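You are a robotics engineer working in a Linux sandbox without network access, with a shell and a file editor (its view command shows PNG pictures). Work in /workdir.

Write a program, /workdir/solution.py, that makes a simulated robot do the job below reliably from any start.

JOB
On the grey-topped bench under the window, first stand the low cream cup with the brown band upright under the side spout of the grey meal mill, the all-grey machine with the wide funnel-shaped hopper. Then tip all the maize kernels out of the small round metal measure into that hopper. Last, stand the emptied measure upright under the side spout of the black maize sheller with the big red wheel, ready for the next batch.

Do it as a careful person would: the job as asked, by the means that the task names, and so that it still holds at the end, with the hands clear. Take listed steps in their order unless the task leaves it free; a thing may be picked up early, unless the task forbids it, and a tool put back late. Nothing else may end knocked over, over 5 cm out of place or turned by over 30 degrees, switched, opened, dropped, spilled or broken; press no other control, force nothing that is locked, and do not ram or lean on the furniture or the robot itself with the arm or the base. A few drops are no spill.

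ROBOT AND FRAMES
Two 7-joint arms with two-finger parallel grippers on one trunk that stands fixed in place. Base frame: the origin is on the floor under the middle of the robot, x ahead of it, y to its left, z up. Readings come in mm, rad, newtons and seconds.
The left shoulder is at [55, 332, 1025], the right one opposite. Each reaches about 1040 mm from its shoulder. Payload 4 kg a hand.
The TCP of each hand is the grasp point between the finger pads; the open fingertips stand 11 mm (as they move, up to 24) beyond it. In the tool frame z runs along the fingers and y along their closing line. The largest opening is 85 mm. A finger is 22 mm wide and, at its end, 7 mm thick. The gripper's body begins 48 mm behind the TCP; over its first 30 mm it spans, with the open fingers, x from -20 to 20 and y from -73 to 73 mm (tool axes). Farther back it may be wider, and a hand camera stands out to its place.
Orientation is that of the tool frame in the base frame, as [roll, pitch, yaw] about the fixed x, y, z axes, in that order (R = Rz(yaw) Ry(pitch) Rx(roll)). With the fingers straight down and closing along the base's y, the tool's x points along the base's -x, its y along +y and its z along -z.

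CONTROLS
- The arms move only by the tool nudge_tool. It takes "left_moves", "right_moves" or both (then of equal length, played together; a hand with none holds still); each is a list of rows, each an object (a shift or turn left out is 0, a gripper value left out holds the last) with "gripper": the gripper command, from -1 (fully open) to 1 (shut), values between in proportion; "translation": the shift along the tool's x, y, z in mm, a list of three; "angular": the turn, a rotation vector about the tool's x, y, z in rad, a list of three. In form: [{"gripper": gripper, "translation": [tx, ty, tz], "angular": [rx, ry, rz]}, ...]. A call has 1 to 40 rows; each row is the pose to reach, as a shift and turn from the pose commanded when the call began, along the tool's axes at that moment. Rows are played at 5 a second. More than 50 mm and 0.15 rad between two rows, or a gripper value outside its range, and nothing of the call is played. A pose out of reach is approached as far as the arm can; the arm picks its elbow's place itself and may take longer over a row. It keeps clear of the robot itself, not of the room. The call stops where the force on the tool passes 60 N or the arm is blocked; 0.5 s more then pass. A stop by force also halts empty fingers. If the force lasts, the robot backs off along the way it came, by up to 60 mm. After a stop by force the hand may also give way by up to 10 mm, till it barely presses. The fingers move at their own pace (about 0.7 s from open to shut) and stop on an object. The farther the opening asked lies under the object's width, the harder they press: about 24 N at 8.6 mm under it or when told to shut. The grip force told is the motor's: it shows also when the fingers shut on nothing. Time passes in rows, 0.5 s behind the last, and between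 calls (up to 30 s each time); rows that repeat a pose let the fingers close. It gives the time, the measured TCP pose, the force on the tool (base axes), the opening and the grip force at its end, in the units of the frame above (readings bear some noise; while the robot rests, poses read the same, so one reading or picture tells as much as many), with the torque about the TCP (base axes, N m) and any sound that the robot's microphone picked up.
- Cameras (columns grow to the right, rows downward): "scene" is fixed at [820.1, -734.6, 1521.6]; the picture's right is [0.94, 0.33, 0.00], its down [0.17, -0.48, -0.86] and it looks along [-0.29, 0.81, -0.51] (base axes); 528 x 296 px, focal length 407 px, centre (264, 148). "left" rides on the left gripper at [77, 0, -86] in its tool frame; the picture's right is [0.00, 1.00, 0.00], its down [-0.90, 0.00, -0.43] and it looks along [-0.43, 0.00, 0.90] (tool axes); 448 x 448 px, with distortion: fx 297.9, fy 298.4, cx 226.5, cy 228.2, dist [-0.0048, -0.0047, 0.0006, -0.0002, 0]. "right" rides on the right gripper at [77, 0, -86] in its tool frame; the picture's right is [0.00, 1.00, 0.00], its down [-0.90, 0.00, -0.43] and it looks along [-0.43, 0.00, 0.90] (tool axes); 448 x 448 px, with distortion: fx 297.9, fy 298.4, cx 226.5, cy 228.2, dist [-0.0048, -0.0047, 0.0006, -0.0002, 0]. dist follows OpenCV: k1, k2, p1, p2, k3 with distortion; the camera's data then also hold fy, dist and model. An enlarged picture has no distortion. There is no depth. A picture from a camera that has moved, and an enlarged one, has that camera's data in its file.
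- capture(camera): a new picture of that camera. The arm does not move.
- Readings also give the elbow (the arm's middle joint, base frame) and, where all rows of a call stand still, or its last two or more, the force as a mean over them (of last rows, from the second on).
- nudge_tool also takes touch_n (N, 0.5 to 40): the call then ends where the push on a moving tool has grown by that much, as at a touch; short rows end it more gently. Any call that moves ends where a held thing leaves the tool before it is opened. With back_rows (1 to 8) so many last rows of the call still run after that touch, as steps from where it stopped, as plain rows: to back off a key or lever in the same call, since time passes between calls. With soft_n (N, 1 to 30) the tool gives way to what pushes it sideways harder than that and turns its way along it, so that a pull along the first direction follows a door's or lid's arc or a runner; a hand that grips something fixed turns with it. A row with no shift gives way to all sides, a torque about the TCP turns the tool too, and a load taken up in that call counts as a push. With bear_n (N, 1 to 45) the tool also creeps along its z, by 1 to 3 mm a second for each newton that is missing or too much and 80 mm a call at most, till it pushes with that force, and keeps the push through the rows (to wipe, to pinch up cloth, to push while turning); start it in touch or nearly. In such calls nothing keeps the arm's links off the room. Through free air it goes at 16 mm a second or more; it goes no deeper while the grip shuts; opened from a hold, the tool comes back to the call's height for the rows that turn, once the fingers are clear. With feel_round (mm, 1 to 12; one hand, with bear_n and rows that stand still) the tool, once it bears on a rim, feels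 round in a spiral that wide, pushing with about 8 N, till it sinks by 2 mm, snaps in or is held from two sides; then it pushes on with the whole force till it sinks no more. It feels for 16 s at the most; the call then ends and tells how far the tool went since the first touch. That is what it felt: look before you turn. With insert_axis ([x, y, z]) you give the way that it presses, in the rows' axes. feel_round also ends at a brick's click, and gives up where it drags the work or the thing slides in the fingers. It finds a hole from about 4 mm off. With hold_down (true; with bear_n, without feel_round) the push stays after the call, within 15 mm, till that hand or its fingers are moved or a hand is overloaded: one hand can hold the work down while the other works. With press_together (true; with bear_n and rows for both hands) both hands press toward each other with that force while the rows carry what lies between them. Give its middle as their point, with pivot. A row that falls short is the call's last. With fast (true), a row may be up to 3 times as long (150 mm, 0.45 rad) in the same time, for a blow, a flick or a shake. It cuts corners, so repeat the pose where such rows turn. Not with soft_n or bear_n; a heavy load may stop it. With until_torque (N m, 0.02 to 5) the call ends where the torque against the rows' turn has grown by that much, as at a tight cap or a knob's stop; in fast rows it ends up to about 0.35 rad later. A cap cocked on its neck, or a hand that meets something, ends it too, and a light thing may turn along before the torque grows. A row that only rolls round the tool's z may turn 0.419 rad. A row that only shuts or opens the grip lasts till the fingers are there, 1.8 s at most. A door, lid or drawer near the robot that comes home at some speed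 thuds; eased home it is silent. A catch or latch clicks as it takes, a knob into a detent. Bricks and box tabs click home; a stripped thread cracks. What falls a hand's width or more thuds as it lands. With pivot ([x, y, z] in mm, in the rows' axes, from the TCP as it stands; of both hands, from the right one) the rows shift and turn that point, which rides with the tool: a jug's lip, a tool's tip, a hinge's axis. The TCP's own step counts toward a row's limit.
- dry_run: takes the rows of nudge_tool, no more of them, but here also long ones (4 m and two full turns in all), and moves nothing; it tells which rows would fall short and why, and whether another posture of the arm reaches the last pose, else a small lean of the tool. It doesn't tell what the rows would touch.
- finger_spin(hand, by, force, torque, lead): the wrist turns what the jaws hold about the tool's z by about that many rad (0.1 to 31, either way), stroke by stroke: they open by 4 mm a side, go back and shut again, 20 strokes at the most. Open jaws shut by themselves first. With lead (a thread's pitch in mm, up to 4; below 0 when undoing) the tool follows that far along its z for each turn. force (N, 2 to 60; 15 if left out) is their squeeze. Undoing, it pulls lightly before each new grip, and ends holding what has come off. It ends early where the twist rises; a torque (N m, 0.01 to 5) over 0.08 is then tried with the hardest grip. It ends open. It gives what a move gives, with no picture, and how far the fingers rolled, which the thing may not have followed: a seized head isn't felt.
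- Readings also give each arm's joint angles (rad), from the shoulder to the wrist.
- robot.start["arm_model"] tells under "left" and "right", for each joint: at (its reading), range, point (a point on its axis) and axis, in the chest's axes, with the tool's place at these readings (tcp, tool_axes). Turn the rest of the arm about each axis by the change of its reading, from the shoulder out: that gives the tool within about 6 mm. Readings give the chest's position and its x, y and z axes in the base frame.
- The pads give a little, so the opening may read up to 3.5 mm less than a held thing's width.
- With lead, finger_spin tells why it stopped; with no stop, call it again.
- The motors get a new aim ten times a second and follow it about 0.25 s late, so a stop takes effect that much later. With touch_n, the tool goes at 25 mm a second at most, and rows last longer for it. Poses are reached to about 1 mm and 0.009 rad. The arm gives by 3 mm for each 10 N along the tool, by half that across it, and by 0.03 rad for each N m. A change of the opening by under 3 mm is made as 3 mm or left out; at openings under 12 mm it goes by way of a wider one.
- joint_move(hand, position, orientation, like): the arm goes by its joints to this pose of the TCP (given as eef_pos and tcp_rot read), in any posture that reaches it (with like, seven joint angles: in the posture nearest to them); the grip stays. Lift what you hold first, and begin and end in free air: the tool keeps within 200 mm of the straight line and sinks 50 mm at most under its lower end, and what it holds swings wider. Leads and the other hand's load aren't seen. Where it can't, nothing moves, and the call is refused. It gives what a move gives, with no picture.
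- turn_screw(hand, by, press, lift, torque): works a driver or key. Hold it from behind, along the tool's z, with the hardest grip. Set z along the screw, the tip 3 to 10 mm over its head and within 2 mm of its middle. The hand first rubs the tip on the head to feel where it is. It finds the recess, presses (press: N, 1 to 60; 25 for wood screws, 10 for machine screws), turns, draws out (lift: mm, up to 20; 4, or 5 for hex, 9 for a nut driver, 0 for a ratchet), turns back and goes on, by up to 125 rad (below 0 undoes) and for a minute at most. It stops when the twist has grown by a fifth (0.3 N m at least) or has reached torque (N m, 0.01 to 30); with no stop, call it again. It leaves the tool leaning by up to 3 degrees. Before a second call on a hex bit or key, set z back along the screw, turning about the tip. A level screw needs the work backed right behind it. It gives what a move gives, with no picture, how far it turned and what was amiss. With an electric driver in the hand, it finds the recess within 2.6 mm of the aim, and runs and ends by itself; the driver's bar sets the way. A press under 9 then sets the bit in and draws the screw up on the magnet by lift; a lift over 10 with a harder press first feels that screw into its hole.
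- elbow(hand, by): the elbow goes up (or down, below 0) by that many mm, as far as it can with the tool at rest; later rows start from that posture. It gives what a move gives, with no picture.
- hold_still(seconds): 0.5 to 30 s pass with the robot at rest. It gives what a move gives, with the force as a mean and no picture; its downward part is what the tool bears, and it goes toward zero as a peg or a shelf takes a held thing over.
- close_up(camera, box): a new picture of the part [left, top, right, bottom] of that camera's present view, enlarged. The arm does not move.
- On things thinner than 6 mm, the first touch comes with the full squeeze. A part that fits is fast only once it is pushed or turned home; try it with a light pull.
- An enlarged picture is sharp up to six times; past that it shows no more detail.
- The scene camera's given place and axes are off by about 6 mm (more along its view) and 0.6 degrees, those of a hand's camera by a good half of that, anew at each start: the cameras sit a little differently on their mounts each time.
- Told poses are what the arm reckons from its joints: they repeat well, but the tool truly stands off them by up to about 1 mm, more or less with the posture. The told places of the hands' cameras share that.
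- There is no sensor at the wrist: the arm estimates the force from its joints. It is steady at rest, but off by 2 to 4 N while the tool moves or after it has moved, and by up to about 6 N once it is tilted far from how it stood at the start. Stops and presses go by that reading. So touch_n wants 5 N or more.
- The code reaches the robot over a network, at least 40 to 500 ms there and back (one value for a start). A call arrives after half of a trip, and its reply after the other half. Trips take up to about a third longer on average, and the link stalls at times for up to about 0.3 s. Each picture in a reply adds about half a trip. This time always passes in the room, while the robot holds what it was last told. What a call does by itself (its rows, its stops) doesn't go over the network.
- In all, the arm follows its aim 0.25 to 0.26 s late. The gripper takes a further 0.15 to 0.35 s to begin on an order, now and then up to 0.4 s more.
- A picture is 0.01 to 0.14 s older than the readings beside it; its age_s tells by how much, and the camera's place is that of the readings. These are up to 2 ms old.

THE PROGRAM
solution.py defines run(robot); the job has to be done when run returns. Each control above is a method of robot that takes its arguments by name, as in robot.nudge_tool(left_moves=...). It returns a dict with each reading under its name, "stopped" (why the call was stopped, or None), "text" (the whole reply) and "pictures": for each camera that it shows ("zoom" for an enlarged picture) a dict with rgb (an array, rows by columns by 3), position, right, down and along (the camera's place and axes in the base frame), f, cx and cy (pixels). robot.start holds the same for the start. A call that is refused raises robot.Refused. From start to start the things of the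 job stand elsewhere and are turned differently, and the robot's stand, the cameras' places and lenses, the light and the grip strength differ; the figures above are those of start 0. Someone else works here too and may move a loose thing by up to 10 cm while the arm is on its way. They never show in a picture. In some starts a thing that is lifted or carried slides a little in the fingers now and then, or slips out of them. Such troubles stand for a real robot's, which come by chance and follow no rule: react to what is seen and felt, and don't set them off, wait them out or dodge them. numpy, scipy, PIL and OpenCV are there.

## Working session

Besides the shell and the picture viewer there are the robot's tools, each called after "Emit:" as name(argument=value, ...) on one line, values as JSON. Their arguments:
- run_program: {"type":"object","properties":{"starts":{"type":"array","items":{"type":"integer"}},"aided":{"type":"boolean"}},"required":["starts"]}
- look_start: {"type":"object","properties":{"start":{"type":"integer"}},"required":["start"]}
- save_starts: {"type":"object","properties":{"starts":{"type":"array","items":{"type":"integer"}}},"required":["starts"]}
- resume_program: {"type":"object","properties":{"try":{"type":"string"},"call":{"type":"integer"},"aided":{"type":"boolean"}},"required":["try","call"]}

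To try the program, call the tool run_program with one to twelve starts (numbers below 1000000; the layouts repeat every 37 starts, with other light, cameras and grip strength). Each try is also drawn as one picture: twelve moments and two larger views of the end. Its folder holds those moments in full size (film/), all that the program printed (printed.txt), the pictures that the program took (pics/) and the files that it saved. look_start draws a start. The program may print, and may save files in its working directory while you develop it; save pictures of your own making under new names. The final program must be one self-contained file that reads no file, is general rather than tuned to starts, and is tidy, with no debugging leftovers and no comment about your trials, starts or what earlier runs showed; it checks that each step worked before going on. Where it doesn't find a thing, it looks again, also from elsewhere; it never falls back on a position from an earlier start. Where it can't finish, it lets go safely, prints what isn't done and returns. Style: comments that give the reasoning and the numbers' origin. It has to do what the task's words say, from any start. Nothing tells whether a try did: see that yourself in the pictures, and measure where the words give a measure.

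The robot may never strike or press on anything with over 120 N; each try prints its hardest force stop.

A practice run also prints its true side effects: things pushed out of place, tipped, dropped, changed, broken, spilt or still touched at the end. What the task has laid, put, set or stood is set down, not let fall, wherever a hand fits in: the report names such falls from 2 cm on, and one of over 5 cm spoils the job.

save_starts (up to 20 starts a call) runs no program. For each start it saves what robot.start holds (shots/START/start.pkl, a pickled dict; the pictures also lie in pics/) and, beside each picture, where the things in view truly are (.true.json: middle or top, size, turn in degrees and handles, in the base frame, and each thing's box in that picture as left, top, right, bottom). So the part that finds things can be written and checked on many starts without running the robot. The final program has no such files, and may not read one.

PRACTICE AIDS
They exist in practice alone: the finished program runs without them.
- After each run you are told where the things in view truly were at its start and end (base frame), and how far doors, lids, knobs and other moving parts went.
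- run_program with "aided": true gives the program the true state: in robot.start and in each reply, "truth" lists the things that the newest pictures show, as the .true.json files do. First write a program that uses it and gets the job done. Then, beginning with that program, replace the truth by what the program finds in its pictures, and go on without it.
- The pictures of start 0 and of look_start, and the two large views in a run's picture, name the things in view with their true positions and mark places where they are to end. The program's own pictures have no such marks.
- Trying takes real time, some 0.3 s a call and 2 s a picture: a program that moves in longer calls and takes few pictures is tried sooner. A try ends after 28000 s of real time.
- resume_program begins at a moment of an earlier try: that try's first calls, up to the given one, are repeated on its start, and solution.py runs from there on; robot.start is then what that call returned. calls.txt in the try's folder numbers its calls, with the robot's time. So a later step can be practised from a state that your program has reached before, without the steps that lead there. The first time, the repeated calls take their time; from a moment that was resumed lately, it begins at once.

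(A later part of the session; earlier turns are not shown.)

```bash
cd /workdir/dev; ls; wc -l src/*; cat build.sh; cat src/a_head.py
```

```text
aided_v1.py
build.sh
common.py
data.pkl
env.py
fake.py
kin.py
lg.py
lib0.py
m.png
m2.png
mont.py
ov.py
p1.py
p10.py
p11.py
p2.py
p3.py
p4.py
p5.py
p6.py
p7.py
p8.py
p9.py
q1.py
q10.py
q2.py
q3.py
q4.py
q5.py
q6.py
q7.py
q8.py
q9.py
rect.py
s5.py
sim.py
solids.py
src
study.py
study2.py
study3.py
study4.py
survey.pkl
t1.py
t2.py
t3.py
tab.py
  117 src/a_head.py
  258 src/b_see.py
  259 src/c_kin.py
  286 src/d_plan.py
   27 src/e_look.py
  429 src/f_job.py
   97 src/x_aided.py
   23 src/x_survey.py
   36 src/z_debug.py
 1532 total
#!/bin/bash
cd /workdir/dev; cat src/[a-f]_*.py $1 > ../solution.py; python3 -m py_compile ../solution.py && wc -l ../solution.py
"""Cup under the meal mill's spout, kernels into its hopper, measure under the sheller's spout."""
from contextlib import suppress
from dataclasses import dataclass, replace
from functools import partial
from itertools import islice

import cv2
import numpy as np
from scipy import ndimage, optimize
from scipy.spatial.transform import Rotation

# ------------------------------------------------------------------------------------------------
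# The things of the job. Lengths in mm, angles in rad. Sizes were measured in rectified pictures.
# "Bench axes": origin on the floor under the hopper's axis, u toward the wall, v along the bench
# toward the sheller, z up. Where these axes lie is found anew in the pictures at every start.
# ------------------------------------------------------------------------------------------------
BENCH_TOP, BENCH_FRONT, WALL = 800.0, -180.0, 420.0
HOPPER_RIM_Z, HOPPER_RADIUS = 1071.0, 64.0
MILL_SPOUT, SHELLER_SPOUT = (0.0, -118.0), (0.0, 250.0)

# What is fixed to the bench, as boxes (half sizes) and cylinders along an axis (radius, half length).
SOLIDS = [
    # meal mill: hopper in three steps, body, grinding disc, column, foot, plate, spout, crank
    ('z', (0, 0, 1052), (65, 20)), ('z', (0, 0, 1022), (54, 12)), ('z', (0, 0, 1000), (36, 14)),
    ('u', (0, 0, 950), (37, 43)), ('v', (0, -40, 950), (50, 16)), ('z', (0, 0, 860), (24, 60)),
    ('z', (0, 0, 820), (37, 20)), ('box', (0, 0, 804), (56, 56, 9)),
    ('v', (0, -88, 932), (16, 34)), ('z', (0, -117, 921), (11, 12)),
    ('u', (-65, 0, 950), (16, 26)), ('box', (-85, 0, 895), (7, 11, 58)), ('u', (-130, 0, 840), (15, 42)),
    # maize sheller: body, inlet, wheel, legs, plate, spout, crank
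    ('u', (0, 390, 965), (58, 50)), ('z', (0, 390, 1050), (38, 42)), ('u', (-52, 390, 965), (104, 10)),
    ('box', (0, 390, 860), (20, 50, 60)), ('box', (0, 390, 804), (56, 56, 9)),
    ('v', (0, 293, 950), (17, 45)), ('z', (0, 252, 936), (11, 12)),
    ('box', (-68, 390, 920), (8, 14, 60)), ('u', (-113, 390, 875), (15, 42)),
    # the third machine, beyond the sheller: bowl, body, spouts, crank
    ('z', (10, 820, 1090), (100, 50)), ('z', (10, 820, 930), (80, 130)), ('box', (10, 830, 890), (70, 180, 90)),
    ('box', (-110, 820, 880), (70, 30, 70)),
    # sausage filler: gear case, barrel, crank; last, the maize cobs by the wall
    ('box', (-20, -300, 875), (58, 24, 77)), ('box', (-20, -420, 862), (52, 110, 62)),
    ('box', (-88, -300, 880), (12, 16, 52)), ('u', (-143, -300, 845), (15, 44)),
    ('box', (310, 402, 818), (76, 76, 19)),
]


@dataclass(frozen=True)
class Vessel:
    name: str
    radius: float       # at the rim, mid-wall
    outline: float      # radius of the rim's clearest edge in pictures
    height: float
    foot: float         # radius of the base
    flare: float        # outward lean of the wall under the rim
    spout: tuple        # where it is to stand, in bench axes


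CUP = Vessel('cup', 46.0, 49.3, 59.0, 24.0, 0.17, MILL_SPOUT)
MEASURE = Vessel('measure', 39.0, 39.0, 70.0, 40.0, 0.0, SHELLER_SPOUT)
UP = np.array([0.0, 0.0, 1.0])
RANDOM = np.random.default_rng(0)


def unit(v):
    return v / np.linalg.norm(v, axis=-1, keepdims=True)


def turn(axis, angle):
    """Rotation matrices about axis 0, 1 or 2 for an array of angles."""
    angle = np.asarray(angle, float)
    i, j = (axis + 1) % 3, (axis + 2) % 3
    R = np.zeros(angle.shape + (3, 3))
    R[..., axis, axis] = 1
    R[..., i, i] = R[..., j, j] = np.cos(angle)
    R[..., j, i] = np.sin(angle)
    R[..., i, j] = -R[..., j, i]
    return R


def apply(R, v):
    return np.einsum('...ij,...j->...i', R, v)


def inverse(R):
    return np.swapaxes(R, -1, -2)


def heading(angle):
    return np.stack([np.cos(angle), np.sin(angle), np.zeros_like(angle)], -1)


def wrap(angle):
    return (angle + np.pi) % (2 * np.pi) - np.pi


def around(count):
    return np.arange(count) * 2 * np.pi / count


@dataclass(frozen=True)
class Bench:
    """Where the bench axes lie in the base frame."""
    x: float
    y: float
    yaw: float

    def to_base(self, points):
        return np.asarray(points, float) @ turn(2, self.yaw).T + (self.x, self.y, 0)

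    def from_base(self, points):
        return (np.asarray(points, float) - (self.x, self.y, 0)) @ turn(2, self.yaw)


@dataclass
class Placed:
    """A vessel standing on the bench: the middle of its base, and where its handle points."""
    vessel: Vessel
    foot: np.ndarray
    handle: float = None
```

```bash
cd /workdir/dev; cat src/f_job.py
```

```text
# ------------------------------------------------------------------------------------------------
# Doing the job
# ------------------------------------------------------------------------------------------------
class Setback(Exception):
    """A step didn't go as planned; looking again and planning anew may mend it."""


class Arm:
    """One arm with its hand and the hand's camera."""

    def __init__(self, robot, hand):
        self.robot, self.hand, self.chain = robot, hand, Chain(robot.start, hand)
        self.read(robot.start)
        self.home = self.q
        self.hold = None
        self.camera_error = None

    def read(self, reply):
        self.q = np.array(reply[f'{self.hand}_joint angles'])
        self.pos = np.array(reply[f'{self.hand}_eef_pos'])
        self.rot = Rotation.from_euler('xyz', reply[f'{self.hand}_tcp_rot']).as_matrix()
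        self.opening = reply[f'{self.hand}_grip_width']

    def check(self, reply, may_touch=False):
        self.read(reply)
        if self.hold is not None and not self.grips():
            raise Setback(f'the {self.hold.vessel.name} has slipped out of the fingers')
        if reply['stopped'] and not may_touch:
            raise Setback(reply['stopped'])
        return reply['stopped'] is not None

    def grips(self):
        """Whether there is a wall between the shut fingers: it keeps them 4 to 13 mm apart."""
        return 2 < self.opening < 18

    def go(self, q):
        pos, rot = self.chain.pose(q)
        self.check(self.robot.joint_move(hand=self.hand, position=pos.tolist(), like=q.tolist(),
                                         orientation=Rotation.from_matrix(rot).as_euler('xyz').tolist()))
        if np.abs(self.q - q).max() > 0.35:
            raise Setback('the arm took another posture than the planned one')

    def slide(self, shift, step=12, touch=None):
        """Moves the tool in a straight line. With `touch` it stops at that force, and tells if it did."""
        rows = np.linspace(0, shift @ self.rot, int(np.linalg.norm(shift) / step) + 2)[1:]
        moves = {f'{self.hand}_moves': [{'translation': row.tolist()} for row in rows]}
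        limit = {} if touch is None else {'touch_n': touch}
        return self.check(self.robot.nudge_tool(**moves, **limit), may_touch=touch is not None)

    def grip(self, opening):
        self.read(self.robot.nudge_tool(**{f'{self.hand}_moves': [{'gripper': 1 - 2 * opening / FULL_OPENING}]}))

    def picture(self):
        return self.robot.capture(camera=self.hand)['pictures'][self.hand]

    def held_at(self):
        """Where the middle of the held vessel's base is."""
        return self.pos + self.rot @ self.hold.foot


# In bench axes: where a vessel might stand, the open stretch behind the machines, and more to look at.
BENCH_PLACES = grid(np.arange(-150, 392, 4.0), np.arange(-250, 620, 4.0), BENCH_TOP)
OPEN_STRETCH = grid(np.linspace(60, 360, 4), np.linspace(30, 450, 4), BENCH_TOP + 65).reshape(-1, 3)
PATCHES = np.array([(u, v, BENCH_TOP) for u, v in ((270, 120), (200, -120), (-20, 130), (200, 480), (-40, -130))])
NEARBY = grid(np.arange(-21, 22, 3.0), np.arange(-21, 22, 3.0), 0.0)
SURE_FIT, LIKELY_FIT = 0.62, 0.38       # a rim anywhere (clutter reaches 0.58), and a rim where one is expected
CLOSE_ENOUGH = 16.0                     # from a spout's axis; the narrower vessel's mouth reaches 39 mm from its own


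class Job:
    def __init__(self, robot):
        self.robot, self.fixtures = robot, Fixtures()
        self.arms = {hand: Arm(robot, hand) for hand in ('left', 'right')}
        self.arm = None                 # the arm at work; the other stays where it started
        self.bench = None
        self.things = {}                # each vessel as it was last seen or set down
        self.doubted = {CUP, MEASURE}   # those that have to be seen before the job goes on
        self.plan = None
        self.poured = False

    # -- Moving ------------------------------------------------------------------------------------
    def space(self, arm, loose, hold=None):
        other = next(other for other in self.arms.values() if other is not arm)
        return Space(arm.chain, self.fixtures, self.bench, loose, parked_balls(other.chain, other.home), hold)

    def others(self, vessel):
        return [thing for thing in self.things.values() if thing.vessel is not vessel]

    def travel(self, goals):
        """Takes the arm to the first of these postures to which there is a free way; returns its index."""
        arm = self.arm
        if arm.hold is None and abs(arm.opening - OPENING) > 5:
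            arm.grip(OPENING)
        space = self.space(arm, self.others(arm.hold and arm.hold.vessel), arm.hold)
        # Until a hand's camera has seen the bench, its place may be 40 mm off.
        measured = any(each.camera_error is not None for each in self.arms.values())
        for index, goal in enumerate(goals):
            way = find_route(space, arm.q, goal, WIDE_GAP if measured else WIDE_GAP + 40)
            if way is not None:
                for q in way:
                    arm.go(q)
                return index
        raise Setback('there is no free way for the arm')

    def use(self, hand):
        if self.arm is not None and self.arm.hand != hand:
            self.travel([self.arm.home])
        self.arm = self.arms[hand]
        if self.arm.camera_error is None:
            self.survey()

    # -- Looking -----------------------------------------------------------------------------------
    def view(self, picture=None):
        view = View(picture or self.arm.picture(), self.arm.camera_error)
        view.hide_fingers(self.arm.opening)
        view.hide_machines(self.bench, self.fixtures)
        return view

    def look_at(self, targets, distances, slant, earlier):
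        """A picture of the targets, taken from another place and with another turn than the earlier ones."""
        arm = self.arm
        options = lookouts(self.space(arm, self.others(None)), targets, distances, slant)
        pos, rot = arm.chain.pose(options.q)
        worth = options.value - effort(arm.q, options.q) + 150 * options.detail
        for picture in earlier:
            apart = np.linalg.norm(pos + rot @ CAMERA_PLACE - picture['position'], axis=1)
            worth -= 40 * np.maximum(rot[:, :, 1] @ picture['right'], -0.3) + 30 * np.maximum(1 - apart / 200, 0)
        self.travel(options.q[unlike(worth, options.q, 3)])
        arm.grip(FULL_OPENING)
        return arm.picture()

    def find_bench(self):
        """The bench's rough place from the scene camera; failing that, from the raised hands as well."""
        bench, score = rough_bench(View(self.robot.capture(camera='scene')['pictures']['scene']))
        if score < 2.4:     # the bench scores 2.5 to 4, chance likenesses up to 2.35
            for arm in self.arms.values():
                arm.slide(UP * (1330 - arm.pos[2]), step=30)
                arm.home = arm.q
            pictures = [self.robot.capture(camera=name)['pictures'][name] for name in ('scene', 'left', 'right')]
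            bench, score = max((rough_bench(View(picture)) for picture in pictures), key=lambda pair: pair[1])
        self.bench = bench

    def survey(self):
        """Two views of the bench fix its place and the camera's error, and mostly show both vessels."""
        front = [(BENCH_FRONT, v, BENCH_TOP) for v in (100, 250)]
        targets = self.bench.to_base(np.r_[HOPPER_RIM[::4] + 5 * UP, INLET_RIM[::4] + 5 * UP, OPEN_STRETCH, front])
        pictures = []
        for slant in (0.45, 0.7):
            pictures.append(self.look_at(targets, (480, 620), slant, pictures))
        views = [View(picture) for picture in pictures]
        for view in views:
            view.hide_fingers(FULL_OPENING)
        bench, error, fit = fine_bench(views, self.bench)
        if fit < 0.3:
            raise Setback('the mill and the sheller are not where they seemed to be')
        self.bench, self.arm.camera_error = bench, error
        for picture in pictures:
            self.note(self.view(picture))

    def note(self, view):
        """Takes the doubted vessels' places from a view, as far as it shows them."""
        for vessel in list(self.doubted):
            last = self.things.get(vessel)
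            fit, foot = find_vessel(view, vessel, self.bench.to_base(BENCH_PLACES))
            if fit < SURE_FIT:
                fit, foot = (0, None) if last is None else find_vessel(view, vessel, last.foot + NEARBY)
                if fit < (SURE_FIT + LIKELY_FIT) / 2:
                    continue
            thing = Placed(vessel, foot)
            if vessel is CUP:
                signs = handle_signs(view, foot)
                if signs.max() > 0.45:      # the handle gives 0.5 to 0.9, other things up to 0.4
                    thing.handle = HANDLE_WAYS[signs.argmax()]
                elif last is not None and np.linalg.norm(foot - last.foot) < 15:
                    thing.handle = last.handle
            elif shows_kernels(view, foot + UP * vessel.height, vessel.radius):
                self.poured = False
            self.things[vessel] = thing
            if vessel is MEASURE or thing.handle is not None:
                self.doubted.remove(vessel)

    def search(self):
        """Looks for a doubted vessel: from several sides where it was last, then all over the bench."""
        vessel, pictures = CUP if CUP in self.doubted else MEASURE, []
        middles = [None] * 3 + list(self.bench.to_base(PATCHES)) + [None]
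        rings = np.concatenate([circle(radius, 8)[1:] for radius in (40, 55, 130)]) + UP * vessel.height
        for middle in middles:
            if middle is None and vessel not in self.things:
                continue
            targets = rings + (self.things[vessel].foot if middle is None else middle)
            targets = targets[self.fixtures.distance(self.bench.from_base(targets)) > 5]
            pictures.append(self.look_at(targets, (280, 480), 0.85, pictures[-2:] if middle is None else []))
            self.note(self.view(pictures[-1]))
            if vessel not in self.doubted:
                return
        self.use('left' if self.arm.hand == 'right' else 'right')
        raise Setback(f'the {vessel.name} is not to be seen standing on the bench')

    def look_at_hold(self):
        """Corrects the hold by how far the vessel has slid or swung in the fingers; returns the change."""
        arm, taken = self.arm, self.plan.hold
        rim = rim_of(taken.vessel) @ taken.axes.T + taken.foot
        shift, swing, fit = find_shift(self.view(), rim, arm.pos, arm.rot)
        if fit < 0.42:      # too much of the rim is hidden to tell
            return 0
        # A swing is 10 degrees at most; the vessel is carried on as it is, and only its middle is put right.
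        middle = taken.foot + taken.axes[:, 2] * taken.vessel.height / 2
        before, arm.hold = arm.hold, replace(taken, foot=taken.foot + swing.apply(middle) + shift - middle)
        return np.linalg.norm(arm.hold.foot - before.foot)

    # -- Choosing ----------------------------------------------------------------------------------
    def goal(self, vessel):
        return self.bench.to_base((*vessel.spout, BENCH_TOP))

    def hopper(self):
        return self.bench.to_base(UP * HOPPER_RIM_Z)

    def in_place(self, vessel):
        return vessel in self.things and np.linalg.norm(self.things[vessel].foot - self.goal(vessel)) < CLOSE_ENOUGH

    def plans(self, thing, loose, aside=None):
        """Workable plans, best first, for a vessel's step of the job, or for standing it `aside`."""
        pour = thing.vessel is MEASURE and aside is None and not self.poured
        goal, plans = self.goal(thing.vessel) if aside is None else aside, []
        for hand, arm in self.arms.items():
            plans += plans_for(hand, arm.q, partial(self.space, arm, loose), thing, goal, self.hopper() if pour else None)
        for plan in sorted(plans, key=lambda plan: -plan.value - 5 * (plan.hand == self.arm.hand))[:6]:
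            arm = self.arms[plan.hand]
            first, last = (shifted(arm.chain, plan.stops[k], LIFT * UP) for k in (0, -1))
            stops = [first, *plan.stops[1:-1], last]
            if all(find_route(self.space(arm, loose, plan.hold), a, b) for a, b in zip(stops, stops[1:])):
                yield plan

    def free_places(self, loose):
        """Places on the open bench with room all round, those in the gap between the machines first."""
        places = grid(np.arange(40, 301, 65.0), np.arange(-70, 321, 65.0), BENCH_TOP).reshape(-1, 3)
        places = places[self.fixtures.distance(places + 50 * UP) > 90]
        places = self.bench.to_base(places[np.argsort(np.linalg.norm(places[:, :2] - (150, 125), axis=1))])
        return [place for place in places if all(np.linalg.norm(place - thing.foot) > 150 for thing in loose)]

    def choose(self, vessel):
        """The next move for this vessel's step of the job.

        A hold that can take it from a tight place may not fit under the spout, or the other vessel may be
        in the way. Then one of them is first stood aside, where a direct plan is known to follow.
        """
        thing, (other,) = self.things[vessel], self.others(vessel)
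        for plan in self.plans(thing, [other]):
            return plan
        if not self.in_place(other.vessel) and any(self.plans(thing, [])):
            for place in self.free_places([thing, other]):
                if any(self.plans(thing, [replace(other, foot=place)])):
                    for plan in self.plans(other, [thing], place):
                        return plan
        for place in self.free_places([other])[:8]:
            for plan in islice(self.plans(thing, [other], place), 2):
                if any(self.plans(plan.result, [other])):
                    return plan
        raise Setback(f'neither arm can take the {vessel.name} to its place')

    # -- Handling ----------------------------------------------------------------------------------
    def pick(self):
        """Pinches the planned vessel's wall and lifts it, after a last look from just above its rim."""
        arm, hold, q = self.arm, self.plan.hold, self.plan.stops[0]
        vessel, (pos, rot) = hold.vessel, arm.chain.pose(q)
        self.travel([shifted(arm.chain, q, lead(rot))])
        planned = pos + rot @ hold.foot
        fit, foot = find_vessel(self.view(), vessel, planned + NEARBY)
        if fit < LIKELY_FIT:
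            raise Setback(f'the {vessel.name} is no longer where it stood')
        self.things[vessel].foot = foot
        pos = pos + foot - planned
        if self.space(arm, self.others(vessel)).gap(shifted(arm.chain, q, foot - planned))[0] < LEAST_GAP - 3:
            raise Setback(f'the {vessel.name} stands where this hold has no room')
        arm.slide(pos + lead(rot) - arm.pos)
        if arm.slide(pos - arm.pos, touch=10):
            raise Setback(f'the fingers met something on their way round the wall of the {vessel.name}')
        arm.grip(0)
        if not arm.grips():
            arm.grip(OPENING)
            raise Setback(f'the fingers missed the wall of the {vessel.name}')
        arm.hold = hold
        arm.slide(LIFT * UP)
        self.look_at_hold()

    def pour(self):
        """Tips the held measure out over the hopper, rights it, and looks whether it is empty."""
        arm = self.arm
        for again in (False, True):
            options = pour_options(self.space(arm, self.others(MEASURE), arm.hold), self.hopper())
            best = options.ranked(arm.q)
            steps = options.detail[best[self.travel(options.q[best])]]
            if again or self.look_at_hold() < 5:
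                break
        reached = 0
        try:
            for reached, q in enumerate(steps[1:], 1):
                arm.go(q)
            arm.check(self.robot.hold_still(seconds=1))
        finally:
            for q in steps[:reached:2][::-1]:
                arm.go(q)
        self.look_at_hold()
        self.poured = not shows_kernels(self.view(), arm.held_at() + UP * MEASURE.height, MEASURE.radius)
        if not self.poured:
            raise Setback('kernels are left in the measure')

    def place(self, goal):
        """Carries the held vessel to `goal`, lowers it till it stands, lets go, and looks at it."""
        arm, vessel = self.arm, self.arm.hold.vessel
        empty = self.space(arm, self.others(vessel))
        for hold in (arm.hold, self.plan.hold):     # the second, should the first leave the hand no room
            options = pinch_options(empty, self.space(arm, empty.loose, hold), hold, goal)
            if hold.handle is not None:
                options.value += handle_room(empty, goal, hold.handle + options.detail)
            best = options.ranked(arm.q)
            if best:
                break
        arm.hold = hold
        reached = self.travel([shifted(arm.chain, q, LIFT * UP) for q in options.q[best]])
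        self.look_at_hold()
        across = (goal - arm.held_at()) * (1, 1, 0)
        if empty.gap(shifted(arm.chain, arm.q, across - LIFT * UP))[0] > LEAST_GAP - 2:
            arm.slide(across)
        self.let_go(options.detail[best[reached]])
        fit, foot = find_vessel(self.view(), vessel, self.things[vessel].foot + NEARBY)
        if fit < LIKELY_FIT:
            self.doubted.add(vessel)
        else:
            self.things[vessel].foot = foot

    def let_go(self, yaw):
        """Lowers the held vessel onto the bench by touch, opens the fingers and draws them out."""
        arm = self.arm
        # The force reading drifts by some newtons, so a touch well above the bench is tried again, harder.
        for touch in (6, 10):
            arm.slide(UP * (BENCH_TOP - 10 - arm.held_at()[2]), step=4, touch=touch)
            if arm.held_at()[2] < BENCH_TOP + 12:
                break
        else:
            raise Setback(f'the {arm.hold.vessel.name} met something above the bench')
        self.things[arm.hold.vessel] = arm.hold.placed(on_bench(arm.held_at()), yaw)
        arm.hold = None
        arm.grip(OPENING)
        arm.slide(lead(arm.rot))

    def set_aside(self):
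        """Stands the held vessel on the nearest free place that the arm can reach."""
        places = self.free_places(self.others(self.arm.hold.vessel))
        for place in sorted(places, key=lambda place: np.linalg.norm(place - self.arm.held_at())):
            if self.arm.hold is not None:
                with suppress(Setback, self.robot.Refused):
                    self.place(place)

    def recover(self):
        """After a setback: finds out whether the vessel is still held, and if not, gets the hand clear."""
        arm = self.arm
        if arm.hold is not None:
            arm.grip(0)
            if arm.grips():
                return
            self.things[arm.hold.vessel] = Placed(arm.hold.vessel, on_bench(arm.held_at()))
            arm.hold = None
        self.doubted |= {vessel for vessel in (CUP, MEASURE) if not self.in_place(vessel)}
        if arm.pos[2] < BENCH_TOP + 90:
            ways = np.array([lead(arm.rot), 30 * UP])
            gaps = self.space(arm, []).gap(np.array([shifted(arm.chain, arm.q, way) for way in ways]))
            arm.slide(ways[0] if gaps[0] > min(gaps[1], LEAST_GAP) else ways[1], touch=20)

    # -- The order of things -------------------------------------------------------------------------
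    def undone(self):
        """The steps of the job that aren't known to be done, in their order."""
        steps = {'stand the cup under the spout of the mill': self.in_place(CUP) and CUP not in self.doubted,
                 'tip the kernels into the hopper': self.poured,
                 'stand the measure under the spout of the sheller':
                     self.in_place(MEASURE) and MEASURE not in self.doubted}
        return [step for step, done in steps.items() if not done]

    def advance(self):
        """Does the next thing that is due."""
        if self.bench is None or self.arm.camera_error is None:
            self.find_bench()
            middle = self.bench.to_base(OPEN_STRETCH.mean(0))
            self.use(min(self.arms, key=lambda hand: np.linalg.norm(self.arms[hand].chain.shoulder - middle)))
        elif self.arm.hold is not None:
            if len(self.plan.stops) == 3 and not self.poured:
                self.pour()
            self.place(self.plan.result.foot)
        elif self.doubted:
            self.search()
        else:
            self.plan = self.choose(MEASURE if self.in_place(CUP) else CUP)
            self.use(self.plan.hand)
            self.pick()


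def on_bench(point):
    return np.array([*point[:2], BENCH_TOP])


def run(robot):
    job, setbacks, checked = Job(robot), 0, False
    for _ in range(60):
        try:
            if job.undone():
                checked = False
                job.advance()
            elif not checked:
                # Withdrawing or a helper may have moved something, so both vessels get a last look.
                job.doubted = {CUP, MEASURE}
                while job.doubted:
                    job.search()
                checked = True
            else:
                job.travel([job.arm.home])
                print('The job is done.')
                return
        except (Setback, robot.Refused) as trouble:
            print(f'Setback: {trouble}.')
            setbacks += 1
            with suppress(Setback, robot.Refused):
                job.recover()
                if job.arm.hold is not None and setbacks % 3 == 0:
                    job.set_aside()
            if setbacks == 12:
                break
    print('Not done: ' + '; '.join(job.undone()))
```

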